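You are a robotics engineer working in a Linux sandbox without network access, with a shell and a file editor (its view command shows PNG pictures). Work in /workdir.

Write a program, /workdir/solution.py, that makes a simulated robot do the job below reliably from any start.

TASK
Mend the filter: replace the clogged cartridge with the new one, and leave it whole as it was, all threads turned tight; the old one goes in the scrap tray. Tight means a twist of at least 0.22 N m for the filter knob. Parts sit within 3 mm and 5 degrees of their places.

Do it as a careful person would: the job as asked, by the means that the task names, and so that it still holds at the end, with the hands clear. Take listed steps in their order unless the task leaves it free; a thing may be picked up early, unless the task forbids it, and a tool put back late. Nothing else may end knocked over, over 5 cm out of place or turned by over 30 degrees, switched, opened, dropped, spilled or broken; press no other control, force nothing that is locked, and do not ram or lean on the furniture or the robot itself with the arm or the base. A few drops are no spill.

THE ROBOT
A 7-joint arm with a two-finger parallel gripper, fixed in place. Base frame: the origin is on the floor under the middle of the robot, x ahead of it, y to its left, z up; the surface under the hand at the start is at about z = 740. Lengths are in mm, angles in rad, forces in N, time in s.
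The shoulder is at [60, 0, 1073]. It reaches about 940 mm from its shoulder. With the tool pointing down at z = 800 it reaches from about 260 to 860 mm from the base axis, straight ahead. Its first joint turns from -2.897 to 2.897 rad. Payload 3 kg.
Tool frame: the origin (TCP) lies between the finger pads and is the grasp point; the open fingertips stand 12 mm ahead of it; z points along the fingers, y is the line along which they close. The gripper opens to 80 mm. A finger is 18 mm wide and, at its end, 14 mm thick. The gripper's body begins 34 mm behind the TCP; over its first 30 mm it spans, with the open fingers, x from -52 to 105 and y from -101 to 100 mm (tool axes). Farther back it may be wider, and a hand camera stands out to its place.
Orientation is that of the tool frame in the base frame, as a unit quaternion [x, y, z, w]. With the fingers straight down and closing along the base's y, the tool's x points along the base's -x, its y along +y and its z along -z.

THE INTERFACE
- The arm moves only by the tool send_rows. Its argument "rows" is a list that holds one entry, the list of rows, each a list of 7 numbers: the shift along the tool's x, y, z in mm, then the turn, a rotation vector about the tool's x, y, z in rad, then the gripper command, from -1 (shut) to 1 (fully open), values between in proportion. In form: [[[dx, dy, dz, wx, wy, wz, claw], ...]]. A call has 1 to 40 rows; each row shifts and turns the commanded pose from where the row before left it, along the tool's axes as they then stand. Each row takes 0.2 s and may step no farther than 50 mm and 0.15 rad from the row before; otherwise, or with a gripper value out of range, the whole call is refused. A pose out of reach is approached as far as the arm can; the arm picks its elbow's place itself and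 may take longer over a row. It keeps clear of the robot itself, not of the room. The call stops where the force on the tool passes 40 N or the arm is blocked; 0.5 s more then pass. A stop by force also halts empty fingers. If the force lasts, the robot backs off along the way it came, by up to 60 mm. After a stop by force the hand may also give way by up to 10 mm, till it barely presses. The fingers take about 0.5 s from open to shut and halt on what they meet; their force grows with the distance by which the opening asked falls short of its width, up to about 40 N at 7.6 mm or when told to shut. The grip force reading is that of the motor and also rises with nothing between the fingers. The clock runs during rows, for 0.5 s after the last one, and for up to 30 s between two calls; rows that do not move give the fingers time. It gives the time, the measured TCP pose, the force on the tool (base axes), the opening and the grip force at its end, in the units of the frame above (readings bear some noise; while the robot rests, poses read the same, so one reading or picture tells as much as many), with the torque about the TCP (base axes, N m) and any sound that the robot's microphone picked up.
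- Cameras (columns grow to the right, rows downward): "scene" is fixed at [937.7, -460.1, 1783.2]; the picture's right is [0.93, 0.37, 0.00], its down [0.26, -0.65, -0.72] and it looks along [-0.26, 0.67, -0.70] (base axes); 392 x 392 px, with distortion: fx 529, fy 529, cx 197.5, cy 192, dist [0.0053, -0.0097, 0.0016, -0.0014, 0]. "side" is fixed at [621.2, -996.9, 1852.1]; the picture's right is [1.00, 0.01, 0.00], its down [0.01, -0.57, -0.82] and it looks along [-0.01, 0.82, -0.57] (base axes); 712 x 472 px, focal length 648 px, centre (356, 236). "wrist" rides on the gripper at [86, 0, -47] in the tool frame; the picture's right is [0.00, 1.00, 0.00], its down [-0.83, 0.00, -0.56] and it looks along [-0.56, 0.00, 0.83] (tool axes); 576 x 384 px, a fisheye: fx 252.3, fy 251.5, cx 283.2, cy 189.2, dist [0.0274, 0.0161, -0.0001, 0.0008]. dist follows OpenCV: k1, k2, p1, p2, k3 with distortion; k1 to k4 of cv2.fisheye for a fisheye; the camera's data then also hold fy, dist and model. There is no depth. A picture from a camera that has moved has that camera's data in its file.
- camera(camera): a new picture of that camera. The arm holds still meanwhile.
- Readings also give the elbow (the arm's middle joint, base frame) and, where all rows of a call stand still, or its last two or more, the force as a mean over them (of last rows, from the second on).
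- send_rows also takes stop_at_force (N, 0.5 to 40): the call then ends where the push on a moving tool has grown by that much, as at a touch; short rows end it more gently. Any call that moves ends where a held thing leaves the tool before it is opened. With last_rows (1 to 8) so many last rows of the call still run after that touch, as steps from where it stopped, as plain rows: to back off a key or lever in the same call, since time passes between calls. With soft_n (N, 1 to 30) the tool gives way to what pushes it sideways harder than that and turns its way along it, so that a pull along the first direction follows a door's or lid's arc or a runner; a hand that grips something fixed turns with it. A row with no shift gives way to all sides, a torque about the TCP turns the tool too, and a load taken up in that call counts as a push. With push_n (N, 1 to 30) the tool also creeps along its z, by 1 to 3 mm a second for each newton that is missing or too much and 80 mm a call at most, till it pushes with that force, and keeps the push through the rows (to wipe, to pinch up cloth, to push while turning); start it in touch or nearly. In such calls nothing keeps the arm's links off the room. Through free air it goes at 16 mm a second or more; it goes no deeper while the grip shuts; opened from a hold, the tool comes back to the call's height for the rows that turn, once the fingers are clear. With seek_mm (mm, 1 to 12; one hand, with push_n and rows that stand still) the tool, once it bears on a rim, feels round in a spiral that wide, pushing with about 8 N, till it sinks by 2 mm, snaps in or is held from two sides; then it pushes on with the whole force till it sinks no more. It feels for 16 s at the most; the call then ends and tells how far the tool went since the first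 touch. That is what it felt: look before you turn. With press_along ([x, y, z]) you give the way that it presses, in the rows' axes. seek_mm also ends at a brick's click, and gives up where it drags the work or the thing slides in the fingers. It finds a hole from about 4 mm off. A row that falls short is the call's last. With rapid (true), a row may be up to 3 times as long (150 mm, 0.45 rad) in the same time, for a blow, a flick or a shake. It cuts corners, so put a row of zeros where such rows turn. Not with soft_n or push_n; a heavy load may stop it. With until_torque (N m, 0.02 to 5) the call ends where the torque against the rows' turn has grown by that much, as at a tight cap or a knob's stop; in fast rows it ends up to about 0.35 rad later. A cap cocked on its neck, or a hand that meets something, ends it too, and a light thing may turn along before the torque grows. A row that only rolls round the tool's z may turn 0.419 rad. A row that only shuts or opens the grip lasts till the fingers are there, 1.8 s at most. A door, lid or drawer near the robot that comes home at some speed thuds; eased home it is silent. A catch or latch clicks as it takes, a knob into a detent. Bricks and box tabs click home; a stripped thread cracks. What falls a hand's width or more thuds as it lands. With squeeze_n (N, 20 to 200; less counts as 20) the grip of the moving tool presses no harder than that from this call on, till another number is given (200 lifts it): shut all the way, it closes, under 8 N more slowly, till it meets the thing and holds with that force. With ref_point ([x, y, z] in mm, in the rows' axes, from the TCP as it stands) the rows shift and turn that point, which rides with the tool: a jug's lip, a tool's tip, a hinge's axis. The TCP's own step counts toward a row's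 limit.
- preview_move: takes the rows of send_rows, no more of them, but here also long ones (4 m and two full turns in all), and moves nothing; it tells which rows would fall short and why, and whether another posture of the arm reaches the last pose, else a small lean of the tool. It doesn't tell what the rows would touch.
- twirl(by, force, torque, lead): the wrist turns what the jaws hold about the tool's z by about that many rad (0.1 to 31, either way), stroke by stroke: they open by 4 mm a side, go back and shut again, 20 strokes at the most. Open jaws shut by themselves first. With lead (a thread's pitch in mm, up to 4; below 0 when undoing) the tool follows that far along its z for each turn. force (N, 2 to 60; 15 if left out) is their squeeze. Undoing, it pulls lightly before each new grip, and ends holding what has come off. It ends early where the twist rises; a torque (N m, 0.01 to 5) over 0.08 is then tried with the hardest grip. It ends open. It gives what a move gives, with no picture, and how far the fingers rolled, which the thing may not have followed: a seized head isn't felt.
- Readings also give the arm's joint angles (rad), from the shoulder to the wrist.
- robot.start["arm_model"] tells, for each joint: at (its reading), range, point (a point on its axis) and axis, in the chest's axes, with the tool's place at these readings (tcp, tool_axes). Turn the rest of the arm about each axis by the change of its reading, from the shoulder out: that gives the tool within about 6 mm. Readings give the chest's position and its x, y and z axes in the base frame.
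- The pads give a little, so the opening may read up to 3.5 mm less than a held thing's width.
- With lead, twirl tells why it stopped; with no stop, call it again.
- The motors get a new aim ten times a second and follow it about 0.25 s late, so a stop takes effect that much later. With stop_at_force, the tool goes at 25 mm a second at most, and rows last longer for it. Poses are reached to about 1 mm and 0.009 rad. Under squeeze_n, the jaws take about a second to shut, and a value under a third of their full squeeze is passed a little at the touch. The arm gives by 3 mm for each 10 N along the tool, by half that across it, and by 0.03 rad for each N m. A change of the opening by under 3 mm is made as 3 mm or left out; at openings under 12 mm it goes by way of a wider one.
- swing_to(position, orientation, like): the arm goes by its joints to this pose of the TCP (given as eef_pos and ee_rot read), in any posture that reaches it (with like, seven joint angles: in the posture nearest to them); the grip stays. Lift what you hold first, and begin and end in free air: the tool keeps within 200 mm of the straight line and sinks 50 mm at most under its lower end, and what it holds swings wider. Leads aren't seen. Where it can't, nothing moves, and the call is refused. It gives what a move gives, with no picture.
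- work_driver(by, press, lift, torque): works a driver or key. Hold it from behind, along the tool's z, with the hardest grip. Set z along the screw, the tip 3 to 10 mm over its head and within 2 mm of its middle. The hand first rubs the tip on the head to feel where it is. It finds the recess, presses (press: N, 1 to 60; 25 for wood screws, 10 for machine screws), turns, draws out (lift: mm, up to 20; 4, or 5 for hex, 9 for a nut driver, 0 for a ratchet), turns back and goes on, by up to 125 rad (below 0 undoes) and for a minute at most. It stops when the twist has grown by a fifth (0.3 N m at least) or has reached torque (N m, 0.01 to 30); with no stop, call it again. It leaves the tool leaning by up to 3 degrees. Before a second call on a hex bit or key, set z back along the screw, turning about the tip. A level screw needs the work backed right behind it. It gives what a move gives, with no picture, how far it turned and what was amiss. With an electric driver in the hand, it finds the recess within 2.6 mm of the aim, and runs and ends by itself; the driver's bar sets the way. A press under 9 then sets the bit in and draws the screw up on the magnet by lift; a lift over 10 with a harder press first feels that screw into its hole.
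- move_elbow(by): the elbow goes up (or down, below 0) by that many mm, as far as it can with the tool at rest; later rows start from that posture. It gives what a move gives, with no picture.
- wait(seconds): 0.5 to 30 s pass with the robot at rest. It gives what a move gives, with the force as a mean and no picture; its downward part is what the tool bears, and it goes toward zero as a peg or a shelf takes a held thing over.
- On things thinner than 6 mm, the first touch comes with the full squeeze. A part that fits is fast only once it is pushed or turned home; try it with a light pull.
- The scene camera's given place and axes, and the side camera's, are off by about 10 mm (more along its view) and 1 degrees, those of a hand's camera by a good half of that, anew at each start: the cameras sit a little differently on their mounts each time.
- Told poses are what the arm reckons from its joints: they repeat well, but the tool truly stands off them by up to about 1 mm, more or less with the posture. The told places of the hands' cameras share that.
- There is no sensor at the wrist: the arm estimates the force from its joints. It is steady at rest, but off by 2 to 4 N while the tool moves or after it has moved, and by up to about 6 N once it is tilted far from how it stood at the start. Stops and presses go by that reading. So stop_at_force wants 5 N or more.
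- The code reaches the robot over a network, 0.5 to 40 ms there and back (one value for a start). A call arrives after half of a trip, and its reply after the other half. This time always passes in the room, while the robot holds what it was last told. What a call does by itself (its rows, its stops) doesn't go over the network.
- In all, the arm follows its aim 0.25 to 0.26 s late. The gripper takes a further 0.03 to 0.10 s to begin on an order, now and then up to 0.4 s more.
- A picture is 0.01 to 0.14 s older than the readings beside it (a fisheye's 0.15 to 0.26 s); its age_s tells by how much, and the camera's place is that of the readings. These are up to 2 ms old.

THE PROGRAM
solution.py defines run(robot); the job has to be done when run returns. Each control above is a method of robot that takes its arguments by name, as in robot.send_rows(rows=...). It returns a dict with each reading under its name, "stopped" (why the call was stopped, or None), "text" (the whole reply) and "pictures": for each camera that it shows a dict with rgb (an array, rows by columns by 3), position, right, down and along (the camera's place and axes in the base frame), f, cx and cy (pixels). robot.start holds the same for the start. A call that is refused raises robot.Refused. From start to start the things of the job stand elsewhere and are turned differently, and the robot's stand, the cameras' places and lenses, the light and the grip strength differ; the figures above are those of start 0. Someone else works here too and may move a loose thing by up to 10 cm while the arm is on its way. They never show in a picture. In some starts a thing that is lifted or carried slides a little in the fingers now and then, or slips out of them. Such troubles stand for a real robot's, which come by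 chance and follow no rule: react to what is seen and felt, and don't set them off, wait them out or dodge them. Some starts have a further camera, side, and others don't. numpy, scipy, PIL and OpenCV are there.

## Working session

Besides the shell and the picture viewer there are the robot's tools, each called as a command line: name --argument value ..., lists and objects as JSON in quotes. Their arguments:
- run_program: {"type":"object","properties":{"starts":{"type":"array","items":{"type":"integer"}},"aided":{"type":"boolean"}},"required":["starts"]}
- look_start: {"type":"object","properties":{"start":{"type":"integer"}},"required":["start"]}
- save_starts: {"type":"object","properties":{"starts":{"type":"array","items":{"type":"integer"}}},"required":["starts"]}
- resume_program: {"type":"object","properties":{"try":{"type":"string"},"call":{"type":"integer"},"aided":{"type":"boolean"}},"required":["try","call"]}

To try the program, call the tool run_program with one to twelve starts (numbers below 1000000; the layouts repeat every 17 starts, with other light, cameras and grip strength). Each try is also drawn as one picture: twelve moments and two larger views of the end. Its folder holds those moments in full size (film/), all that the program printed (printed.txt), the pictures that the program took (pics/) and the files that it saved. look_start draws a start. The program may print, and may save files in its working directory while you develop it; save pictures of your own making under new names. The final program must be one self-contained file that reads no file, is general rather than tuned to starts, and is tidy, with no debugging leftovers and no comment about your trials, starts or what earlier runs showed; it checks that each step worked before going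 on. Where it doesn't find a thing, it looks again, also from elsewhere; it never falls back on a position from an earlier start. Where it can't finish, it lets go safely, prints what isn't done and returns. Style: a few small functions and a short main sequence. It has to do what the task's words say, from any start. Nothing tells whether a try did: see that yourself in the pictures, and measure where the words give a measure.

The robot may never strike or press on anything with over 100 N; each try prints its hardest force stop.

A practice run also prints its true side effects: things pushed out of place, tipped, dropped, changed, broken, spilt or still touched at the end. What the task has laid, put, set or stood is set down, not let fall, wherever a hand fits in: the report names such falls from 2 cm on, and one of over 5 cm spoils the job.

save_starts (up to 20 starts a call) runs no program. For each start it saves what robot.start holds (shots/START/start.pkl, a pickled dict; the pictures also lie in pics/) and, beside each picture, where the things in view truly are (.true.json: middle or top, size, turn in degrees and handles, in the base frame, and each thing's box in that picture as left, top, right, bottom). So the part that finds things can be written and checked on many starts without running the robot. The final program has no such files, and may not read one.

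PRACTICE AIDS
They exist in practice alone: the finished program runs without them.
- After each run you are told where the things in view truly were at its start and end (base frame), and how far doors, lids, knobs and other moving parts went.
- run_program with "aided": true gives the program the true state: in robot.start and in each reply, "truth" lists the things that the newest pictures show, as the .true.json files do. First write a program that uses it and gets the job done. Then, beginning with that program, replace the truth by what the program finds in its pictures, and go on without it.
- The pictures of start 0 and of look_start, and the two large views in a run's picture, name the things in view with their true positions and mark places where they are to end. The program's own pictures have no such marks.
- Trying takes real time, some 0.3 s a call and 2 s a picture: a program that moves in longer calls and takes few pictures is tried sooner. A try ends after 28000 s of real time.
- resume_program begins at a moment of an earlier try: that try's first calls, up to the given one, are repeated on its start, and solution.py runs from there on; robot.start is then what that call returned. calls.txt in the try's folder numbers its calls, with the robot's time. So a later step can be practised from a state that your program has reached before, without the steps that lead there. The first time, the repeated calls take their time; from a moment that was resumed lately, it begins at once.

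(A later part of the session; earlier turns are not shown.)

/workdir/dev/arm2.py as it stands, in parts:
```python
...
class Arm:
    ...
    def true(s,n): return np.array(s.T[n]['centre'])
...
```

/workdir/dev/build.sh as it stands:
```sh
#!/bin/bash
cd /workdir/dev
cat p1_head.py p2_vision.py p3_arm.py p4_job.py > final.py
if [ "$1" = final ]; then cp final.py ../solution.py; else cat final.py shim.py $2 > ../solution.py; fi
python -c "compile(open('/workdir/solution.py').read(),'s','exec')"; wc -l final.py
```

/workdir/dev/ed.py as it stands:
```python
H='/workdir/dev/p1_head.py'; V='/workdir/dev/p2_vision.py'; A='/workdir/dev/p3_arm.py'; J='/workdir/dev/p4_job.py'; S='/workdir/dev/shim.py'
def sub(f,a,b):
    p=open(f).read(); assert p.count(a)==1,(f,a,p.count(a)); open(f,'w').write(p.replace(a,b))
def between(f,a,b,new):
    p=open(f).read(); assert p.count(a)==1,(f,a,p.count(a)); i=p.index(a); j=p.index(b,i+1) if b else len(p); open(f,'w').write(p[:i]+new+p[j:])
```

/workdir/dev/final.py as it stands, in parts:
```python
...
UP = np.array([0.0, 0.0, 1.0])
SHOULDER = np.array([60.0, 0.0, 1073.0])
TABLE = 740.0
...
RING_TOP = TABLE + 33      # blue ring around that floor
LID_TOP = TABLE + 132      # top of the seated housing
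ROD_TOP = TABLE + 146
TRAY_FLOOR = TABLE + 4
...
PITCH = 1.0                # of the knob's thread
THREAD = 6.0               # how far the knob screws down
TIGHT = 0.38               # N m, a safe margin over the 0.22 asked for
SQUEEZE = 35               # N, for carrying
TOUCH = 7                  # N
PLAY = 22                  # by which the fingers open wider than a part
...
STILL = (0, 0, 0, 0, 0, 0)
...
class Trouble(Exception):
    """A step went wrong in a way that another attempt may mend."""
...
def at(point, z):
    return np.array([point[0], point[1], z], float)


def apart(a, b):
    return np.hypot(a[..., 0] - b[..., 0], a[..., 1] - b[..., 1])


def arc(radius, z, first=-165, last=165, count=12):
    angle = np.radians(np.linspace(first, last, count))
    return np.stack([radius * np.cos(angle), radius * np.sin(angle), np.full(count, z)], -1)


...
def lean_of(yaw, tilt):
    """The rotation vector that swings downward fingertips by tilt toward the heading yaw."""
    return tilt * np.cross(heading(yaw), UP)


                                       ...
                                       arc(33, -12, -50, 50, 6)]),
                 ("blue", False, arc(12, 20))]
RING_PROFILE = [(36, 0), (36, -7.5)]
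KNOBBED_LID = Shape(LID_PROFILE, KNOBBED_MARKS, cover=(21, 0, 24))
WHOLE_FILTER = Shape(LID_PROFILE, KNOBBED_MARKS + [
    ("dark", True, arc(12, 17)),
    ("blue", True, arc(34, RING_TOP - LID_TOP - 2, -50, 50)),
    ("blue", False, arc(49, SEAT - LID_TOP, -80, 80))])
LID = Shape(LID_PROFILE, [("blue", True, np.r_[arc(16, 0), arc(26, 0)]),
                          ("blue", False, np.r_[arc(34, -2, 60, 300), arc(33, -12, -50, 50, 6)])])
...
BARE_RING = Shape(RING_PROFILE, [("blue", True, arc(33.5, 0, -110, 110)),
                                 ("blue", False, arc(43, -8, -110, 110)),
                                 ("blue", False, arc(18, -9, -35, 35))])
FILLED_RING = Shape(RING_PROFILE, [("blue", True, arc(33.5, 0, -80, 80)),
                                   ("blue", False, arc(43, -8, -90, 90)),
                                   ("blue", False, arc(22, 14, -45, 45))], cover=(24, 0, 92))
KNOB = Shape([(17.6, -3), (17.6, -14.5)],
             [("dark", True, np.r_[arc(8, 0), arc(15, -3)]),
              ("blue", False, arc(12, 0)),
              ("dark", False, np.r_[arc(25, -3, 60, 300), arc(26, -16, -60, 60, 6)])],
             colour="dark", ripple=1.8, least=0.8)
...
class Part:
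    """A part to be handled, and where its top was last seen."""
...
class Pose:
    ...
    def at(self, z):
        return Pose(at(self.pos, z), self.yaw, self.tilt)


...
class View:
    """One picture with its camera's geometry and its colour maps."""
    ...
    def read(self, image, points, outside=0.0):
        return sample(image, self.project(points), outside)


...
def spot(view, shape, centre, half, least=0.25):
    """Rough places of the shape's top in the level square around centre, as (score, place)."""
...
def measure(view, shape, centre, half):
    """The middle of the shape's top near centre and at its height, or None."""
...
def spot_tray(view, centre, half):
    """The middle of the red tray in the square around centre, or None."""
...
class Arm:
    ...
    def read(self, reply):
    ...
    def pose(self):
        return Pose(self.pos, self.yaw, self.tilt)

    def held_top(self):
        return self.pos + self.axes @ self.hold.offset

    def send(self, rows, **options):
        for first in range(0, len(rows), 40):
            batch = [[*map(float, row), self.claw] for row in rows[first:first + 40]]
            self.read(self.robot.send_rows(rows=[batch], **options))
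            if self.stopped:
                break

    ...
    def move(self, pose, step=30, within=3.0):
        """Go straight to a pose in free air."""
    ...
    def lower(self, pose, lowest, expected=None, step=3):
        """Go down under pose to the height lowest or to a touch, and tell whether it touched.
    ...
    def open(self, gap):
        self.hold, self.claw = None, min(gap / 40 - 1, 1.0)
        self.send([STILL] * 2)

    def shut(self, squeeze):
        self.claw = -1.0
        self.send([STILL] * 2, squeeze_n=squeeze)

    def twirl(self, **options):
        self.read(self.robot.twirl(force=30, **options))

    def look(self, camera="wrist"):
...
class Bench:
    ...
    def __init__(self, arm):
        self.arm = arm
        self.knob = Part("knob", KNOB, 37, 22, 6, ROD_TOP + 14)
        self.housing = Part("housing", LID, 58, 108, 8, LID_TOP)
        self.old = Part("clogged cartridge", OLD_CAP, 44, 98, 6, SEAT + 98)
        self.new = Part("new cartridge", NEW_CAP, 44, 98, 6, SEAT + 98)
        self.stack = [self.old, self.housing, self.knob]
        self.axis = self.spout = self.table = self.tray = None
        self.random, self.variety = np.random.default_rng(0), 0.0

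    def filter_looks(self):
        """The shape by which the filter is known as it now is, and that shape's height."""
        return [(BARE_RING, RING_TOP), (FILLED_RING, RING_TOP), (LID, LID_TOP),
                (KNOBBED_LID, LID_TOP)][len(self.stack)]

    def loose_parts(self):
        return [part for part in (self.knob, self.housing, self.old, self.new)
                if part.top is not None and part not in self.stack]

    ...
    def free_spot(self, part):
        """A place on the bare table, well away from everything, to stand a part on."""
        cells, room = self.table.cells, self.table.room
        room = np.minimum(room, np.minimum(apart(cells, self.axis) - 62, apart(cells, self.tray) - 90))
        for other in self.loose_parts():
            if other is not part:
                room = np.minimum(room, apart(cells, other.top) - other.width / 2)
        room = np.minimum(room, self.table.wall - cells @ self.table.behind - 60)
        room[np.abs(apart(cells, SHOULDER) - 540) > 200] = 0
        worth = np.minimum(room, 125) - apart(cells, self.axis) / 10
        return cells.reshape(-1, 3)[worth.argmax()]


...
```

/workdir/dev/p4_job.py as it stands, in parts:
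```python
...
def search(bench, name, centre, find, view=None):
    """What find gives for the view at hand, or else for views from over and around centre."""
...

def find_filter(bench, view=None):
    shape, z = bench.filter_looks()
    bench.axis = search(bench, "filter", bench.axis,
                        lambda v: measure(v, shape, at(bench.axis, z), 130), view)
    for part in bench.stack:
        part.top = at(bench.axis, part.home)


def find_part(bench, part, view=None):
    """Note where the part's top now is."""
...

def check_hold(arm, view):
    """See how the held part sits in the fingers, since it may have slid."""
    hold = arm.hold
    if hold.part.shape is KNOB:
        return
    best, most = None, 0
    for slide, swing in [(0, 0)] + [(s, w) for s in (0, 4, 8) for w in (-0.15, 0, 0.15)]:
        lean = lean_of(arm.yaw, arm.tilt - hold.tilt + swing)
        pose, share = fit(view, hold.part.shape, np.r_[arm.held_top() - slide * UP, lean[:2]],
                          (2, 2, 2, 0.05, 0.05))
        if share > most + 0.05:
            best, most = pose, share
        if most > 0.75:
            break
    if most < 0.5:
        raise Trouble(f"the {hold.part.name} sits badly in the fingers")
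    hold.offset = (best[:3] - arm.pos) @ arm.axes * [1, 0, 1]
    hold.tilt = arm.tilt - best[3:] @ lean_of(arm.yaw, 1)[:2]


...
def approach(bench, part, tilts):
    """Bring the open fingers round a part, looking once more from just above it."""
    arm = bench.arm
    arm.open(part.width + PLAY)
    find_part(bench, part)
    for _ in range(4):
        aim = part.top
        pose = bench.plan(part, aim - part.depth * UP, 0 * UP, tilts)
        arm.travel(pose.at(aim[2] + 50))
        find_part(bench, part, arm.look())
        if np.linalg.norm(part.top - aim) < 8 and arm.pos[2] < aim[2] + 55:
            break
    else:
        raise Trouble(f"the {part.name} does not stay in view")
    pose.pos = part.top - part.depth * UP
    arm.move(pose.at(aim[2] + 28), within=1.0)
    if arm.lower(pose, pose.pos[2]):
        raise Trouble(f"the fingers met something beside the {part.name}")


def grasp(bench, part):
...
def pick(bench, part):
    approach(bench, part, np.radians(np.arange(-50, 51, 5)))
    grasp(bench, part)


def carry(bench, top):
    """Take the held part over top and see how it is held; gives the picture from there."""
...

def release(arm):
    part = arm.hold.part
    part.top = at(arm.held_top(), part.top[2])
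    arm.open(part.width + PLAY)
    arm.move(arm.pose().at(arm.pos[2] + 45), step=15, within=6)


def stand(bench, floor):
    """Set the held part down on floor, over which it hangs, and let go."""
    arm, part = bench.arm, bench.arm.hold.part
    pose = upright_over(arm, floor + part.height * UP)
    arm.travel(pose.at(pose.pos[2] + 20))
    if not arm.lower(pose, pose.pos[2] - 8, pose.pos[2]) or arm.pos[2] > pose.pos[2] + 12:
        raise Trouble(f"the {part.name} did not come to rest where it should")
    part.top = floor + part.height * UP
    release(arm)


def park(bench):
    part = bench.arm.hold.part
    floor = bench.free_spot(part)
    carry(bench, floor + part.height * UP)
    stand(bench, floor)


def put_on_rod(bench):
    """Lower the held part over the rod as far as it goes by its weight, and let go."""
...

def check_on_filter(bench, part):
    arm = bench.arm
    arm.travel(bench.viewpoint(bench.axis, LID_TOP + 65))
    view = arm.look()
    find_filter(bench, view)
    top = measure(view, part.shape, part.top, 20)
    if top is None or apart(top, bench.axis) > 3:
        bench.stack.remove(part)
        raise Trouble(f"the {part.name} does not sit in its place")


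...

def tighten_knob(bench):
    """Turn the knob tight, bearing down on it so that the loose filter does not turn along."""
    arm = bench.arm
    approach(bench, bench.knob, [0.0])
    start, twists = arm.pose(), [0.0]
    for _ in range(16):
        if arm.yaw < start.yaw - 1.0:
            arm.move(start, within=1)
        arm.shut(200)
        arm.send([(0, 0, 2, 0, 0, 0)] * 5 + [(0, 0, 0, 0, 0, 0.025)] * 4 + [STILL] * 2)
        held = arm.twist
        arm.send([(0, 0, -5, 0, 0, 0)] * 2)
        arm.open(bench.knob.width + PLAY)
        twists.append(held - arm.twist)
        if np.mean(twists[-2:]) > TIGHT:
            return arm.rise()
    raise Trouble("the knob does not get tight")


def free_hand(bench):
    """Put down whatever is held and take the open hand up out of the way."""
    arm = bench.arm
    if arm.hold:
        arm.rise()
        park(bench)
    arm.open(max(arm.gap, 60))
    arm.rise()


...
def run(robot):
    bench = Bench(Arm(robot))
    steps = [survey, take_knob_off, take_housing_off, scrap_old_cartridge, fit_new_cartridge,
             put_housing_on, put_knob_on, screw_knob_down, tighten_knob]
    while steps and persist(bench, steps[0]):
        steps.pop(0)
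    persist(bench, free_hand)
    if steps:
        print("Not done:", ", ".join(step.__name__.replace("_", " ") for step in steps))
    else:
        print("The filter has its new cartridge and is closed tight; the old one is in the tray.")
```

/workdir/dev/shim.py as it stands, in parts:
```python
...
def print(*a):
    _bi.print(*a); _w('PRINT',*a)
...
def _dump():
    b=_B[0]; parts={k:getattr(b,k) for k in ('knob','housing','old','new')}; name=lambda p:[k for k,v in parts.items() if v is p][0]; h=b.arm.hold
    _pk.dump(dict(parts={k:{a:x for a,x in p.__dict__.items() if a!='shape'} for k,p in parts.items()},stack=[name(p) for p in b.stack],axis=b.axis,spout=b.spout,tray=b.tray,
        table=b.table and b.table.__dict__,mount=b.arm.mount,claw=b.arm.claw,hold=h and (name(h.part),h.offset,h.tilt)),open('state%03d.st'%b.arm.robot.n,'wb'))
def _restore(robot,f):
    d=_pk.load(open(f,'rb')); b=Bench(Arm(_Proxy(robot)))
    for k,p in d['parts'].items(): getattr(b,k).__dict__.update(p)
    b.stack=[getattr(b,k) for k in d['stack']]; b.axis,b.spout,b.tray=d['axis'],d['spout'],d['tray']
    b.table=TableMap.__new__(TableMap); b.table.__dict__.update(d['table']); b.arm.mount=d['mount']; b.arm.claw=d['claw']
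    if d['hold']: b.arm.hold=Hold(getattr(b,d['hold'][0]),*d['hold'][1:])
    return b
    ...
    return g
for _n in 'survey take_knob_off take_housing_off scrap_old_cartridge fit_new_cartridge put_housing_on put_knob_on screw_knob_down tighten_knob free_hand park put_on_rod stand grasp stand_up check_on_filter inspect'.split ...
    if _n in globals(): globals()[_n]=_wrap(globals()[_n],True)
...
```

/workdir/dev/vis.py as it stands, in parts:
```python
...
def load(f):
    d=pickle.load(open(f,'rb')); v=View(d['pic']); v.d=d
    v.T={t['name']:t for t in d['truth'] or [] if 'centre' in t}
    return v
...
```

```bash
cd /workdir/dev; cp final.py final_013.py; cat > e1.py <<'E'
from ed import *
sub(H,'("blue", False, arc(12, 20))]','("blue", False, arc(12, 0, 80, 280))]')
sub(H,'''THREAD = 6.0               # how far the knob screws down
''','''THREAD = 6.0               # how far the knob screws down
KNOB_TOP = LID_TOP + 22    # when it is screwed down
''')
sub(A,'''        self.read(self.robot.twirl(force=30, **options))
''','''        reply = self.robot.twirl(force=30, **options)
        self.read(reply)
        return reply["fingers rolled"]
''')
sub(A,'Part("knob", KNOB, 37, 22, 6, ROD_TOP + 14)','Part("knob", KNOB, 37, 22, 6, KNOB_TOP)')
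sub(A,'''        self.random, self.variety =''','''        self.wound = 0.0           # rad by which the knob has been screwed back on
        self.random, self.variety =''')
between(A,'    def filter_looks(self):','    def loose_parts','')
sub(A,'''        worth = np.minimum(room, 125) - apart(cells, self.axis) / 10
''','''        worth = np.minimum(room, 125) - apart(cells, self.axis) / 10
        worth += 15 * self.variety * self.random.random(worth.shape)
''')
between(J,'def find_filter(bench','def check_hold','''def find_filter(bench, view):
    """Note where the open filter's axis now is."""
    shape, z = [(BARE_RING, RING_TOP), (FILLED_RING, RING_TOP), (LID, LID_TOP)][len(bench.stack)]
    centre = at(bench.axis, z)
    bench.axis = search(bench, "filter", centre, lambda v: measure(v, shape, centre, 130), view)


def find_part(bench, part, view=None):
    """Note where the part's top now is, and whether it is on the rod."""
    centre = bench.axis if part in bench.stack else part.top
    shape, z = (KNOBBED_LID, LID_TOP) if part is bench.knob else (part.shape, part.home)

    def find(view):
        if apart(centre, bench.axis) < 40:
            axis = measure(view, shape, at(bench.axis, z), 130)
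            if axis is not None:
                bench.axis = axis
                bench.stack += [] if part in bench.stack else [part]
                return at(axis, part.home)
        if part not in bench.stack:
            return measure(view, part.shape, at(centre, TABLE + part.height), 200)
        return None

    part.top = search(bench, part.name, centre, find, view)


''')
sub(J,'''    best, most = None, 0
    for slide, swing in [(0, 0)] + [(s, w) for s in (0, 4, 8) for w in (-0.15, 0, 0.15)]:''','''    best, most = None, 0.45
    for slide, swing in [(s, w) for s in (0, 4, 8, -4, -8) for w in (0, -0.15, 0.15)]:''')
sub(J,'''    if most < 0.5:
        raise Trouble(f"the {hold.part.name} sits badly in the fingers")
    hold.offset = (best[:3] - arm.pos) @ arm.axes * [1, 0, 1]
    hold.tilt = arm.tilt - best[3:] @ lean_of(arm.yaw, 1)[:2]
''','''    if best is not None:
        hold.offset = (best[:3] - arm.pos) @ arm.axes * [1, 0, 1]
        hold.tilt = arm.tilt - best[3:] @ lean_of(arm.yaw, 1)[:2]
''')
sub(J,'''    arm.open(part.width + PLAY)
    find_part(bench, part)
    for _ in range(4):''','''    arm.open(part.width + PLAY)
    for _ in range(4):''')
sub(J,'arm.lower(pose, pose.pos[2] - 8, pose.pos[2]) or','arm.lower(pose, pose.pos[2] - 15, pose.pos[2]) or')
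sub(J,'''    part.top = at(bench.axis, part.home)
    bench.stack.append(part)
    release(arm)
''','''    release(arm)
''')
sub(J,'''    part.top = floor + part.height * UP
    release(arm)
''','''    release(arm)
''')
sub(J,'''    part.top = at(arm.held_top(), part.top[2])
    arm.open(part.width + PLAY)''','''    part.top = arm.held_top()
    arm.open(part.width + PLAY)''')
between(J,'def check_on_filter','def free_hand','''def assemble(bench, part):
    """Fetch a part, put it on the rod, and see that it is there."""
    find_part(bench, part)
    pick(bench, part)
    put_on_rod(bench)
    find_part(bench, part)
    if part not in bench.stack:
        raise Trouble(f"the {part.name} is not on the rod")


def unscrew(bench):
    """Undo the knob and lift it off."""
    arm, knob = bench.arm, bench.knob
    approach(bench, knob, [0.0])
    for _ in range(4):
        arm.twirl(by=-25, lead=-PITCH)
        if "come off" in arm.stopped:
            break
    else:
        raise Trouble("the knob does not come off")
    knob.top, knob.home, bench.wound = arm.pos + knob.depth * UP, KNOB_TOP + THREAD, 0.0
    grasp(bench, knob)


def screw_down(bench):
    """Run the knob down its thread till it meets the lid."""
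    arm = bench.arm
    approach(bench, bench.knob, [0.0])
    for _ in range(4):
        bench.wound += arm.twirl(by=14, lead=PITCH, torque=0.15)
        if arm.stopped:
            break
    if not arm.stopped or bench.wound / (2 * np.pi) * PITCH < 0.7 * THREAD:
        unscrew(bench)
        raise Trouble("the knob did not take the thread")
    bench.knob.home = KNOB_TOP
    bench.knob.top[2] = KNOB_TOP


def tighten(bench):
    """Turn the knob tight, bearing down on it so that the loose filter does not turn along."""
    arm = bench.arm
    approach(bench, bench.knob, [0.0])
    start, twists = arm.pose(), [0.0]
    for _ in range(16):
        if arm.yaw < start.yaw - 1.0:
            arm.move(start, within=1)
        arm.shut(200)
        arm.send([(0, 0, 2, 0, 0, 0)] * 5 + [(0, 0, 0, 0, 0, 0.025)] * 4 + [STILL] * 2)
        held = arm.twist
        arm.send([(0, 0, -5, 0, 0, 0)] * 2)
        arm.open(bench.knob.width + PLAY)
        twists.append(held - arm.twist)
        if np.mean(twists[-2:]) > TIGHT:
            return
    raise Trouble("the knob does not get tight")


# ---------------------------------------------------------------- the job

def take_knob_off(bench):
    find_part(bench, bench.knob)
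    if bench.knob in bench.stack:
        unscrew(bench)
        park(bench)


def take_housing_off(bench):
    find_part(bench, bench.housing)
    if bench.housing in bench.stack:
        pick(bench, bench.housing)
        park(bench)


def scrap_old_cartridge(bench):
    find_part(bench, bench.old)
    pick(bench, bench.old)
    for _ in range(4):
        aim = bench.tray
        view = carry(bench, at(aim, TRAY_FLOOR + bench.old.height))
        bench.tray = search(bench, "scrap tray", aim, lambda v: spot_tray(v, aim, 300), view)
        if apart(bench.arm.held_top(), bench.tray) < 15:
            return stand(bench, at(bench.tray, TRAY_FLOOR))
    raise Trouble("the scrap tray does not stay in view")


def fit_new_cartridge(bench):
    assemble(bench, bench.new)


def put_housing_on(bench):
    assemble(bench, bench.housing)


def screw_knob_on(bench):
    if not bench.wound:
        assemble(bench, bench.knob)
    screw_down(bench)
    tighten(bench)


''')
sub(J,'''    arm.open(max(arm.gap, 60))
''','''    if arm.claw == -1:
        arm.open(arm.gap + PLAY)
''')
sub(J,'put_housing_on, put_knob_on, screw_knob_down, tighten_knob]','put_housing_on, screw_knob_on]')
sub(S,"put_knob_on screw_knob_down tighten_knob","screw_knob_on screw_down tighten unscrew")
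sub(S,"tray=b.tray,","tray=b.tray,wound=b.wound,")
sub(S,"    b.table=TableMap","    b.wound=d.get('wound',0.0); b.table=TableMap")
E
python e1.py && ./build.sh && sed -i "s/tighten_knob/tighten/" sum.py; grep -n "def release" -A8 p4_job.py; ls t*.py; head -30 t3.py
```

```text
993 final.py
175:def release(arm):
176-    part = arm.hold.part
177-    part.top = arm.held_top()
178-    arm.open(part.width + PLAY)
179-    arm.move(arm.pose().at(arm.pos[2] + 45), step=15, within=6)
180-
181-
182-def stand(bench, floor):
183-    """Set the held part down on floor, over which it hangs, and let go."""
t0.py
t1.py
t2.py
t3.py
t4.py
t5.py
t6.py
top.py
exec(open('/workdir/dev/t1.py').read().split("if __name__")[0])
MM=pickle.load(open('/workdir/dev/MM.pkl','rb'))
ims=[]
for s in (1,2,4,7,8,11):
    R=f'/workdir/runs/009_start{s}/'; m=MM[s]
    vs=[ld(R+f'f{i}.pkl',m) for i in (0,2,3,4,5,6,7,8)]
    F=measure(vs[1],KNOBBED_LID,at(vs[0].T['filter knob'],LID_TOP),30)
    yaw=[t for t in vs[0].d['truth'] if t['name']=='clear filter housing'][0]['yaw']
    A=np.radians(np.arange(0,360,1.)); r=np.arange(36,120,1.); z=np.arange(870,770,-1.)
    a,zz,rr=np.meshgrid(A,z,r,indexing='ij')
    P=np.stack([F[0]+rr*np.cos(a),F[1]+rr*np.sin(a),zz],-1)
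    V=[]
    for v in vs:
        g=ndimage.gaussian_gradient_magnitude(np.log(v.rgb.sum(-1)+10),1.0); g=cv2.GaussianBlur(g,(0,0),1.0)
        V.append(np.log(v.read(g,P,0.01)+0.005))
    V=np.mean(V,0)
    k=np.percentile(V[:,:60,20:].reshape(360,-1),97,axis=1).argmax()
    print(s,k,(k-yaw)%360)
    ims.append(cv2.resize(np.clip((V[k]+5)*100,0,255).astype(np.uint8),None,fx=4,fy=4,interpolation=0))
cv2.imwrite('/workdir/dev/v.png',np.hstack(ims))
```

```bash
cd /workdir/dev; ls ../shots | tr '\n' ' '; ls ../shots/1 ../shots/1/pics; cat > t7.py <<'E'
import glob,pickle,sys,json,numpy as np
from multiprocessing import Pool
exec(open('/workdir/dev/final.py').read())
def one(s):
    d=pickle.load(open(s+'/start.pkl','rb')); out=[]
    T=None
    for f in glob.glob(s+'/**/*.true.json',recursive=True):
        j=json.load(open(f)); j=j if isinstance(j,list) else j.get('things',j)
        for t in j:
            if t['name']=='clear filter housing': T=np.array(t['centre'])
    for c in ('scene','side'):
        if c in d['pictures']:
            g=spot(View(d['pictures'][c]),WHOLE_FILTER,at(SHOULDER,LID_TOP),950)
            out.append((c,[(round(float(a),2),int(apart(p,T))) for a,p in g]))
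    return s[15:],out
with Pool(8) as p:
    for r in p.map(one,sorted(glob.glob('/workdir/shots/*'))): print(r)
E
python t7.py
```

```text
0 1 10 11 12 13 14 15 16 2 3 4 5 6 7 8 9 ../shots/1:
pics
start.pkl

../shots/1/pics:
000_scene.json
000_scene.png
000_scene.true.json
000_side.json
000_side.png
000_side.true.json
000_wrist.json
000_wrist.png
000_wrist.true.json
('0', [('scene', [(0.81, 13)]), ('side', [(0.59, 33)])])
('1', [('scene', [(0.74, 38)]), ('side', [(0.67, 7)])])
('10', [('scene', [(0.82, 4)]), ('side', [(0.63, 33)])])
('11', [('scene', [(0.59, 23)]), ('side', [(0.85, 12), (0.3, 91)])])
('12', [('scene', [(0.77, 21)]), ('side', [(0.45, 14)])])
('13', [('scene', [(0.83, 28)]), ('side', [(0.77, 4)])])
('14', [('scene', [(0.74, 22)]), ('side', [(0.63, 25)])])
('15', [('scene', [(0.52, 14)]), ('side', [(0.66, 5)])])
('16', [('scene', [(0.85, 12)]), ('side', [(0.78, 18)])])
('2', [('scene', [(0.73, 29)]), ('side', [(0.83, 9)])])
('3', [('scene', [(0.72, 31)]), ('side', [(0.49, 13)])])
('4', [('scene', [(0.56, 18)]), ('side', [(0.79, 5)])])
('5', [('scene', [(0.66, 7)]), ('side', [(0.72, 19)])])
('6', [('scene', [(0.89, 8)]), ('side', [(0.71, 12)])])
('7', [('scene', [(0.85, 26)]), ('side', [])])
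('8', [('scene', [(0.75, 16)]), ('side', [(0.72, 4)])])
('9', [('scene', [(0.73, 14)]), ('side', [(0.69, 5)])])
```

run_program --starts '[6,18,19,20,21,22,23,24,25,26,27,28]' --aided true

```text
start 6: the program ran to its end; ended at 533 s after 191 calls; force stops 0; side effects: none; picture: runs/014_start6/film.png
truly, at the start (base frame, mm): cartridge middle [741.0, 55.0, 789.0], turned 23.0 degrees; clear filter housing middle [774.0, 230.0, 818.0], turned -45.0 degrees; filter knob middle [774.0, 230.0, 883.0], turned -45.0 degrees; clogged cartridge middle [774.0, 230.0, 813.0], turned -45.0 degrees; scrap tray top [596.0, 343.0, 744.0], turned -16.0 degrees
truly, at the end (base frame, mm): cartridge middle [775.0, 230.0, 813.0], turned 36.0 degrees; clear filter housing middle [898.0, -44.0, 769.0], turned 1.0 degrees; filter knob middle [583.0, 149.0, 751.0], turned 124.0 degrees; clogged cartridge middle [596.0, 346.0, 793.0], turned -30.0 degrees; scrap tray top [596.0, 343.0, 744.0], turned -16.0 degrees; torch canister middle [976.0, 14.0, 775.0], turned -45.0 degrees; torch basket middle [1036.0, -53.0, 775.0], turned -45.0 degrees; bamboo stem middle [1075.0, -128.0, 785.0], turned -45.0 degrees
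put housing on: the housing slipped out of the fingers
put housing on: the housing is not to be seen
put housing on: the housing is not to be seen
put housing on: the housing is not to be seen
put housing on: the housing is not to be seen
put housing on: the housing is not to be seen
Not done: put housing on, screw knob on

start 18: the program ran to its end; ended at 361 s after 106 calls; force stops 0; side effects: none; picture: runs/014_start18/film.png
truly, at the start (base frame, mm): cartridge middle [588.0, 543.0, 789.0], turned 37.0 degrees; clear filter housing middle [385.0, 548.0, 818.0], turned -45.0 degrees; filter knob middle [385.0, 548.0, 883.0], turned -45.0 degrees; clogged cartridge middle [385.0, 548.0, 813.0], turned -45.0 degrees; scrap tray top [144.0, 606.0, 744.0], turned -21.0 degrees; filter base middle [393.0, 543.0, 813.0], turned -45.0 degrees; scrap tray middle [144.0, 606.0, 752.0], turned -21.0 degrees
truly, at the end (base frame, mm): 
take knob off: the knob slipped out of the fingers
take knob off: the knob is not to be seen
take knob off: the knob is not to be seen
take knob off: the knob is not to be seen
take knob off: the knob is not to be seen
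take knob off: the knob is not to be seen
Not done: take knob off, take housing off, scrap old cartridge, fit new cartridge, put housing on, screw knob on

start 19: the program ran to its end; ended at 494 s after 164 calls; force stops 0; side effects: none; picture: runs/014_start19/film.png
truly, at the start (base frame, mm): cartridge middle [648.0, -582.0, 789.0], turned 177.0 degrees; clear filter housing middle [610.0, -435.0, 818.0], turned -90.0 degrees; filter knob middle [610.0, -435.0, 883.0], turned -90.0 degrees; clogged cartridge middle [610.0, -435.0, 813.0], turned -90.0 degrees; scrap tray top [508.0, -151.0, 744.0], turned -74.0 degrees
truly, at the end (base frame, mm): 
take knob off: the knob slipped out of the fingers
fit new cartridge: the new cartridge slipped out of the fingers
fit new cartridge: the new cartridge slipped out of the fingers
fit new cartridge: the new cartridge is not to be seen
fit new cartridge: the new cartridge is not to be seen
fit new cartridge: the new cartridge is not to be seen
fit new cartridge: the new cartridge is not to be seen
Not done: fit new cartridge, put housing on, screw knob on

start 20: the program ran to its end; ended at 386 s after 122 calls; force stops 0; side effects: wf housing on the floor; picture: runs/014_start20/film.png
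truly, at the start (base frame, mm): cartridge middle [902.0, 18.0, 789.0], turned -39.0 degrees; clear filter housing middle [774.0, 159.0, 818.0], turned -45.0 degrees; filter knob middle [774.0, 159.0, 883.0], turned -45.0 degrees; clogged cartridge middle [774.0, 159.0, 813.0], turned -45.0 degrees; scrap tray top [586.0, 430.0, 744.0], turned -77.0 degrees; filter base middle [782.0, 154.0, 813.0], turned -45.0 degrees
truly, at the end (base frame, mm): cartridge middle [902.0, 18.0, 789.0], turned -39.0 degrees; clear filter housing middle [677.0, -735.0, 29.0], turned -42.0 degrees; filter knob middle [718.0, -5.0, 751.0], turned 116.0 degrees; clogged cartridge middle [774.0, 159.0, 813.0], turned -45.0 degrees; scrap tray top [586.0, 430.0, 744.0], turned -77.0 degrees; filter base middle [782.0, 154.0, 813.0], turned -45.0 degrees
take knob off: the knob slipped out of the fingers
take housing off: the housing slipped out of the fingers
take housing off: the housing is not to be seen
take housing off: the housing is not to be seen
take housing off: the housing is not to be seen
take housing off: the housing is not to be seen
take housing off: the housing is not to be seen
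Not done: take housing off, scrap old cartridge, fit new cartridge, put housing on, screw knob on

start 21: the program ran to its end; ended at 747 s after 198 calls; force stops 0; side effects: none; picture: runs/014_start21/film.png
truly, at the start (base frame, mm): cartridge middle [861.0, 263.0, 789.0], turned -105.0 degrees; clear filter housing middle [704.0, 301.0, 818.0], turned -45.0 degrees; filter knob middle [704.0, 301.0, 883.0], turned -45.0 degrees; clogged cartridge middle [704.0, 301.0, 813.0], turned -45.0 degrees; scrap tray top [478.0, 460.0, 744.0], turned -65.0 degrees; scrap tray middle [478.0, 460.0, 752.0], turned -65.0 degrees; filter base middle [711.0, 295.0, 813.0], turned -45.0 degrees
truly, at the end (base frame, mm): cartridge middle [702.0, 300.0, 813.0], turned -140.0 degrees; clear filter housing middle [702.0, 299.0, 818.0], turned -48.0 degrees; filter knob middle [703.0, 299.0, 883.0], turned 111.0 degrees; clogged cartridge middle [477.0, 468.0, 793.0], turned -23.0 degrees; scrap tray top [478.0, 460.0, 744.0], turned -65.0 degrees; filter base middle [710.0, 294.0, 813.0], turned -48.0 degrees; filter leaflet middle [961.0, 445.0, 873.0], turned -45.0 degrees; torch canister middle [905.0, 85.0, 775.0], turned -45.0 degrees; scrap tray middle [478.0, 460.0, 752.0], turned -65.0 degrees; syrup caddy leaflet middle [722.0, 687.0, 873.0], turned 135.0 degrees
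The filter has its new cartridge and is closed tight; the old one is in the tray.

start 22: the program ran to its end; ended at 700 s after 191 calls; force stops 0; side effects: none; picture: runs/014_start22/film.png
truly, at the start (base frame, mm): cartridge middle [817.0, 85.0, 789.0], turned -148.0 degrees; clear filter housing middle [739.0, 265.0, 818.0], turned -45.0 degrees; filter knob middle [739.0, 265.0, 883.0], turned -45.0 degrees; clogged cartridge middle [739.0, 265.0, 813.0], turned -45.0 degrees; scrap tray top [491.0, 385.0, 744.0], turned -29.0 degrees; scrap tray middle [491.0, 385.0, 752.0], turned -29.0 degrees
truly, at the end (base frame, mm): cartridge middle [739.0, 267.0, 813.0], turned -135.0 degrees; clear filter housing middle [738.0, 267.0, 818.0], turned -48.0 degrees; filter knob middle [739.0, 267.0, 883.0], turned 103.0 degrees; clogged cartridge middle [493.0, 388.0, 793.0], turned -25.0 degrees; scrap tray top [491.0, 385.0, 744.0], turned -29.0 degrees; filter base middle [746.0, 261.0, 813.0], turned -47.0 degrees; filter leaflet middle [996.0, 409.0, 873.0], turned -45.0 degrees; scrap tray middle [491.0, 385.0, 752.0], turned -29.0 degrees; torch canister middle [940.0, 49.0, 775.0], turned -45.0 degrees; syrup caddy leaflet middle [758.0, 651.0, 873.0], turned 135.0 degrees
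The filter has its new cartridge and is closed tight; the old one is in the tray.

start 23: the program ran to its end; ended at 486 s after 162 calls; force stops 0; side effects: none; picture: runs/014_start23/film.png
truly, at the start (base frame, mm): cartridge middle [741.0, 55.0, 789.0], turned 23.0 degrees; clear filter housing middle [774.0, 230.0, 818.0], turned -45.0 degrees; filter knob middle [774.0, 230.0, 883.0], turned -45.0 degrees; clogged cartridge middle [774.0, 230.0, 813.0], turned -45.0 degrees; scrap tray top [596.0, 343.0, 744.0], turned -16.0 degrees
truly, at the end (base frame, mm): cartridge middle [781.0, -2.0, 761.0], turned 41.0 degrees; clear filter housing middle [787.0, -106.0, 794.0], turned -72.0 degrees; filter knob middle [607.0, 129.0, 751.0], turned 122.0 degrees; clogged cartridge middle [599.0, 347.0, 793.0], turned -30.0 degrees; scrap tray top [596.0, 343.0, 744.0], turned -16.0 degrees; filter base middle [782.0, 224.0, 813.0], turned -45.0 degrees
fit new cartridge: the new cartridge slipped out of the fingers
fit new cartridge: the new cartridge is not to be seen
fit new cartridge: the new cartridge is not to be seen
fit new cartridge: the new cartridge is not to be seen
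fit new cartridge: the new cartridge is not to be seen
fit new cartridge: the new cartridge is not to be seen
Not done: fit new cartridge, put housing on, screw knob on

start 24: the program ran to its end; ended at 708 s after 191 calls; force stops 0; side effects: none; picture: runs/014_start24/film.png
truly, at the start (base frame, mm): cartridge middle [782.0, 172.0, 789.0], turned -85.0 degrees; clear filter housing middle [704.0, 300.0, 818.0], turned -45.0 degrees; filter knob middle [704.0, 300.0, 883.0], turned -45.0 degrees; clogged cartridge middle [704.0, 300.0, 813.0], turned -45.0 degrees; scrap tray top [555.0, 544.0, 744.0], turned -35.0 degrees; filter base middle [711.0, 295.0, 813.0], turned -45.0 degrees; scrap tray middle [555.0, 544.0, 752.0], turned -35.0 degrees
truly, at the end (base frame, mm): cartridge middle [703.0, 302.0, 813.0], turned -77.0 degrees; clear filter housing middle [702.0, 302.0, 818.0], turned -48.0 degrees; filter knob middle [702.0, 301.0, 883.0], turned 106.0 degrees; clogged cartridge middle [556.0, 546.0, 793.0], turned -23.0 degrees; scrap tray top [555.0, 544.0, 744.0], turned -35.0 degrees; filter base middle [710.0, 295.0, 813.0], turned -48.0 degrees; filter leaflet middle [961.0, 444.0, 873.0], turned -45.0 degrees; torch canister middle [905.0, 85.0, 775.0], turned -45.0 degrees; scrap tray middle [555.0, 544.0, 752.0], turned -35.0 degrees; syrup caddy leaflet middle [722.0, 687.0, 873.0], turned 135.0 degrees
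The filter has its new cartridge and is closed tight; the old one is in the tray.

start 25: the program ran to its end; ended at 685 s after 182 calls; force stops 0; side effects: none; picture: runs/014_start25/film.png
truly, at the start (base frame, mm): cartridge middle [914.0, 79.0, 789.0], turned -120.0 degrees; clear filter housing middle [810.0, 194.0, 818.0], turned -45.0 degrees; filter knob middle [810.0, 194.0, 883.0], turned -45.0 degrees; clogged cartridge middle [810.0, 194.0, 813.0], turned -45.0 degrees; scrap tray top [653.0, 317.0, 744.0], turned -34.0 degrees
truly, at the end (base frame, mm): cartridge middle [810.0, 197.0, 813.0], turned -133.0 degrees; clear filter housing middle [810.0, 197.0, 818.0], turned -46.0 degrees; filter knob middle [810.0, 197.0, 883.0], turned 106.0 degrees; clogged cartridge middle [655.0, 321.0, 793.0], turned -31.0 degrees; scrap tray top [653.0, 317.0, 744.0], turned -34.0 degrees; filter base middle [817.0, 191.0, 813.0], turned -49.0 degrees; scrap tray middle [653.0, 317.0, 752.0], turned -34.0 degrees; filter leaflet middle [1067.0, 338.0, 873.0], turned -45.0 degrees; torch canister middle [1011.0, -21.0, 775.0], turned -45.0 degrees; syrup caddy leaflet middle [828.0, 581.0, 873.0], turned 135.0 degrees
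take knob off: the knob slipped out of the fingers
The filter has its new cartridge and is closed tight; the old one is in the tray.

start 26: the program ran to its end; ended at 712 s after 184 calls; force stops 0; side effects: none; picture: runs/014_start26/film.png
truly, at the start (base frame, mm): cartridge middle [491.0, 289.0, 789.0], turned -33.0 degrees; clear filter housing middle [633.0, 300.0, 818.0], turned -45.0 degrees; filter knob middle [633.0, 300.0, 883.0], turned -45.0 degrees; clogged cartridge middle [633.0, 300.0, 813.0], turned -45.0 degrees; scrap tray top [423.0, 449.0, 744.0], turned -65.0 degrees; filter base middle [641.0, 295.0, 813.0], turned -45.0 degrees; scrap tray middle [423.0, 449.0, 752.0], turned -65.0 degrees
truly, at the end (base frame, mm): cartridge middle [632.0, 300.0, 813.0], turned -42.0 degrees; clear filter housing middle [632.0, 300.0, 818.0], turned -48.0 degrees; filter knob middle [632.0, 300.0, 883.0], turned 112.0 degrees; clogged cartridge middle [425.0, 452.0, 793.0], turned -21.0 degrees; scrap tray top [423.0, 449.0, 744.0], turned -65.0 degrees; filter base middle [640.0, 294.0, 813.0], turned -47.0 degrees; filter leaflet middle [890.0, 444.0, 873.0], turned -45.0 degrees; scrap tray middle [423.0, 449.0, 752.0], turned -65.0 degrees; torch canister middle [834.0, 85.0, 775.0], turned -45.0 degrees; syrup caddy leaflet middle [652.0, 687.0, 873.0], turned 135.0 degrees
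The filter has its new cartridge and is closed tight; the old one is in the tray.

start 27: the program ran to its end; ended at 725 s after 201 calls; force stops 0; side effects: none; picture: runs/014_start27/film.png
truly, at the start (base frame, mm): cartridge middle [866.0, 98.0, 789.0], turned -3.0 degrees; clear filter housing middle [704.0, 230.0, 818.0], turned -45.0 degrees; filter knob middle [704.0, 230.0, 883.0], turned -45.0 degrees; clogged cartridge middle [704.0, 230.0, 813.0], turned -45.0 degrees; scrap tray top [579.0, 479.0, 744.0], turned -72.0 degrees
truly, at the end (base frame, mm): cartridge middle [703.0, 232.0, 813.0], turned -5.0 degrees; clear filter housing middle [704.0, 233.0, 818.0], turned -50.0 degrees; filter knob middle [704.0, 232.0, 883.0], turned 101.0 degrees; clogged cartridge middle [579.0, 482.0, 793.0], turned -22.0 degrees; scrap tray top [579.0, 479.0, 744.0], turned -72.0 degrees; filter base middle [711.0, 226.0, 813.0], turned -49.0 degrees; filter leaflet middle [961.0, 374.0, 873.0], turned -45.0 degrees; torch canister middle [905.0, 14.0, 775.0], turned -45.0 degrees; scrap tray middle [579.0, 479.0, 752.0], turned -72.0 degrees; syrup caddy leaflet middle [722.0, 616.0, 873.0], turned 135.0 degrees
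The filter has its new cartridge and is closed tight; the old one is in the tray.

start 28: the program ran to its end; ended at 710 s after 192 calls; force stops 0; side effects: none; picture: runs/014_start28/film.png
truly, at the start (base frame, mm): cartridge middle [663.0, 149.0, 789.0], turned 57.0 degrees; clear filter housing middle [633.0, 301.0, 818.0], turned -45.0 degrees; filter knob middle [633.0, 301.0, 883.0], turned -45.0 degrees; clogged cartridge middle [633.0, 301.0, 813.0], turned -45.0 degrees; scrap tray top [508.0, 506.0, 744.0], turned -38.0 degrees; filter base middle [641.0, 295.0, 813.0], turned -45.0 degrees
truly, at the end (base frame, mm): cartridge middle [633.0, 299.0, 813.0], turned 67.0 degrees; clear filter housing middle [633.0, 300.0, 818.0], turned -48.0 degrees; filter knob middle [632.0, 299.0, 883.0], turned 105.0 degrees; clogged cartridge middle [509.0, 511.0, 793.0], turned -24.0 degrees; scrap tray top [508.0, 506.0, 744.0], turned -38.0 degrees; filter base middle [639.0, 294.0, 813.0], turned -48.0 degrees; filter leaflet middle [890.0, 445.0, 873.0], turned -45.0 degrees; scrap tray middle [508.0, 506.0, 752.0], turned -38.0 degrees; torch canister middle [834.0, 85.0, 775.0], turned -45.0 degrees; syrup caddy leaflet middle [651.0, 687.0, 873.0], turned 135.0 degrees
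The filter has its new cartridge and is closed tight; the old one is in the tray.
```

```bash
cd /workdir/runs; for s in 6 18 19 20 23 25; do echo "=== $s"; grep -n -B7 -A9 "left the tool" 014_start$s/log.txt | cut -c1-250 | sed 's/^[0-9]*[-:]//' | grep -E "left the tool|TRUE|>> grasp|c-1.00|^--" ; done
```

```text
=== 6
     TRUE N[775.0, 230.0, 813.0] y36.0 t0 H[898.0, -103.0, 794.0] y-71.0 t0 K[583.0, 149.0, 751.0] y124.0 t0 O[596.0, 346.0, 793.0] y-30.0 t0
>> grasp . housing
  #124 send 2r [0. 0. 0.] c-1.00 {'squeeze_n': 35} t429.1 [897.5, -103.5, 840.2] F [0.8, -0.5, 1.6] Tz -0.05 gap 57.5  
  #125 send 15r [ -57.9   -0.1 -157.5] c-1.00  t430.8 [897.3, -103.5, 924.3] F [-0.8, 0.9, -1.3] Tz 0.02 gap 28.7 STOP stopped in row 7: the held thing left the tool 
     TRUE N[775.0, 230.0, 813.0] y36.0 t0 H[898.0, -44.0, 769.0] y1.0 t90 K[583.0, 149.0, 751.0] y124.0 t0 O[596.0, 346.0, 793.0] y-30.0 t0
=== 18
>> grasp . knob
  #39 send 2r [0. 0. 0.] c-1.00 {'squeeze_n': 35} t236.3 [385.2, 548.5, 897.7] F [-0.7, 0.1, -0.7] Tz 0.05 gap 36.1  
  #40 send 11r [  -0.2    0.3 -110.3] c-1.00  t239.0 [384.9, 548.8, 1008.1] F [-1.1, -0.9, -0.3] Tz -0.08 gap 36.1  
  #41 send 40r [29.7 80.1  0.2] c-1.00  t247.5 [414.0, 363.3, 1008.2] F [-0.8, 0.6, -0.3] Tz 0.19 gap 0.0 STOP stopped in row 40: the held thing left the tool heard: thud
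=== 19
  #41 send 40r [65.  58.8  0.3] c-1.00  t249.9 [433.2, -499.8, 1007.7] F [0.7, -1.1, -0.5] Tz 0.04 gap 37.3  
  #42 send 3r [0. 0. 0.] c-1.00  t251.0 [433.4, -499.7, 1007.7] F [0.7, -1.2, -0.7] Tz 0.04 gap 37.3  
     TRUE N[648.0, -582.0, 789.0] y177.0 t0 H[610.0, -435.0, 818.0] y-90.0 t0 K[433.0, -500.0, 1003.0] y75.0 t1 O[610.0, -435.0, 813.0] y-90.0 t0 T[508.0, -151.0, 752.0] y-74.0 t0
  #44 send 40r [ -0.2  -0.2 197.3] c-1.00 {'stop_at_force': 7} t259.9 [433.4, -499.6, 811.6] F [1.2, 0.2, 0.3] Tz 0.08 gap 0.0 STOP stopped in row 40: the held thing left the tool 
>> grasp . new cartridge
  #97 send 2r [0. 0. 0.] c-1.00 {'squeeze_n': 35} t368.7 [647.9, -582.0, 832.1] F [1.6, 0.5, 1.4] Tz -0.01 gap 41.9  
  #98 send 15r [  45.1   -0.4 -170. ] c-1.00  t372.2 [648.7, -582.0, 1008.5] F [0.1, -0.3, -0.3] Tz -0.26 gap 41.9  
  #99 send 29r [-41.2 106.5  -4.8] c-1.00  t373.8 [640.7, -552.9, 1009.4] F [-0.4, -1.1, 0.1] Tz 0.01 gap 0.0 STOP stopped in row 6: the held thing left the tool heard: thud
>> grasp . new cartridge
  #110 send 2r [0. 0. 0.] c-1.00 {'squeeze_n': 35} t401.3 [647.9, -557.7, 831.9] F [0.8, -0.8, 0.6] Tz -0.03 gap 43.9  
  #111 send 15r [  31.1    0.  -173.3] c-1.00  t402.8 [647.7, -557.8, 910.5] F [0.9, -0.3, -1.6] Tz -0.09 gap 0.0 STOP stopped in row 6: the held thing left the tool 
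=== 20
>> grasp . knob
  #41 send 2r [0. 0. 0.] c-1.00 {'squeeze_n': 35} t236.1 [773.9, 158.8, 898.9] F [0.5, 0.0, -1.0] Tz 0.07 gap 36.9  
  #42 send 11r [  -0.3    0.5 -109.1] c-1.00  t238.8 [774.5, 159.2, 1007.8] F [0.0, -0.2, -2.4] Tz 0.01 gap 36.9  
  #43 send 40r [64.2 61.3  0.4] c-1.00  t247.0 [712.9, -9.3, 1007.8] F [0.1, 0.3, -0.6] Tz 0.14 gap 0.0 STOP stopped in row 39: the held thing left the tool heard: thud
     TRUE N[902.0, 18.0, 789.0] y-39.0 t0 H[774.0, 159.0, 818.0] y-45.0 t0 K[718.0, -5.0, 751.0] y116.0 t0 O[774.0, 159.0, 813.0] y-45.0 t0
>> grasp . housing
  #55 send 2r [0. 0. 0.] c-1.00 {'squeeze_n': 35} t265.3 [774.0, 158.7, 865.5] F [0.1, -0.4, -0.7] Tz -0.01 gap 57.4  
  #56 send 13r [   0.4   -0.6 -142.5] c-1.00  t268.4 [773.7, 158.0, 1006.9] F [1.1, -0.4, -1.2] Tz 0.32 gap 57.4  
  #57 send 10r [175.   97.9  -0.8] c-1.00  t270.6 [578.3, 203.7, 1007.8] F [0.4, -0.4, -1.1] Tz 0.03 gap 0.0 STOP stopped in row 9: the held thing left the tool heard: thud
     TRUE N[902.0, 18.0, 789.0] y-39.0 t0 H[225.0, -324.0, 29.0] y138.0 t90 K[718.0, -5.0, 751.0] y116.0 t0 O[774.0, 159.0, 813.0] y-45.0 t0 T[586.0, 430.0, 752.0] y-77.0 t0
=== 23
     TRUE N[741.0, 55.0, 789.0] y23.0 t0 H[787.0, -106.0, 794.0] y-72.0 t0 K[607.0, 129.0, 751.0] y122.0 t0 O[599.0, 347.0, 793.0] y-30.0 t0 T[596.0, 343.0, 752.0] y-16.0 t0
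>> grasp . new cartridge
  #95 send 2r [0. 0. 0.] c-1.00 {'squeeze_n': 35} t368.8 [741.3, 54.7, 832.2] F [-0.7, 1.5, 2.2] Tz 0.1 gap 44.1  
  #96 send 15r [  -0.4   -0.  -175.8] c-1.00  t370.6 [740.9, 54.2, 923.7] F [0.0, 1.0, -2.3] Tz 0.05 gap 12.9 STOP stopped in row 7: the held thing left the tool 
     TRUE N[781.0, -2.0, 761.0] y41.0 t90 H[787.0, -106.0, 794.0] y-72.0 t0 K[607.0, 129.0, 751.0] y122.0 t0 O[599.0, 347.0, 793.0] y-30.0 t0 T[596.0, 343.0, 752.0] y-16.0 t0
=== 25
  #41 send 40r [71.2 63.2 -0.7] c-1.00  t247.7 [745.2, 18.7, 1007.8] F [1.6, -1.5, 0.0] Tz 0.04 gap 35.9  
  #42 send 1r [0. 0. 0.] c-1.00  t248.4 [745.2, 18.6, 1007.7] F [1.5, -1.5, 0.0] Tz 0.05 gap 35.9  
     TRUE N[914.0, 79.0, 789.0] y-120.0 t0 H[810.0, 194.0, 818.0] y-45.0 t0 K[745.0, 19.0, 1002.0] y113.0 t1 O[810.0, 194.0, 813.0] y-45.0 t0 T[653.0, 317.0, 752.0] y-34.0 t0
  #44 send 40r [ -3.7  -0.3 197.2] c-1.00 {'stop_at_force': 7} t256.9 [745.5, 19.6, 811.9] F [-0.1, -0.3, -0.1] Tz 0.19 gap 35.9  
  #45 send 7r [-0.7 -0.  34.5] c-1.00 {'stop_at_force': 7} t258.3 [745.4, 19.4, 785.1] F [0.2, -0.6, -0.6] Tz 0.13 gap 13.1 STOP stopped in row 6: the held thing left the tool 
     TRUE N[914.0, 79.0, 789.0] y-120.0 t0 H[810.0, 194.0, 818.0] y-45.0 t0 K[745.0, 16.0, 751.0] y110.0 t0 O[810.0, 194.0, 813.0] y-45.0 t0 T[653.0, 317.0, 752.0] y-34.0 t0
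```

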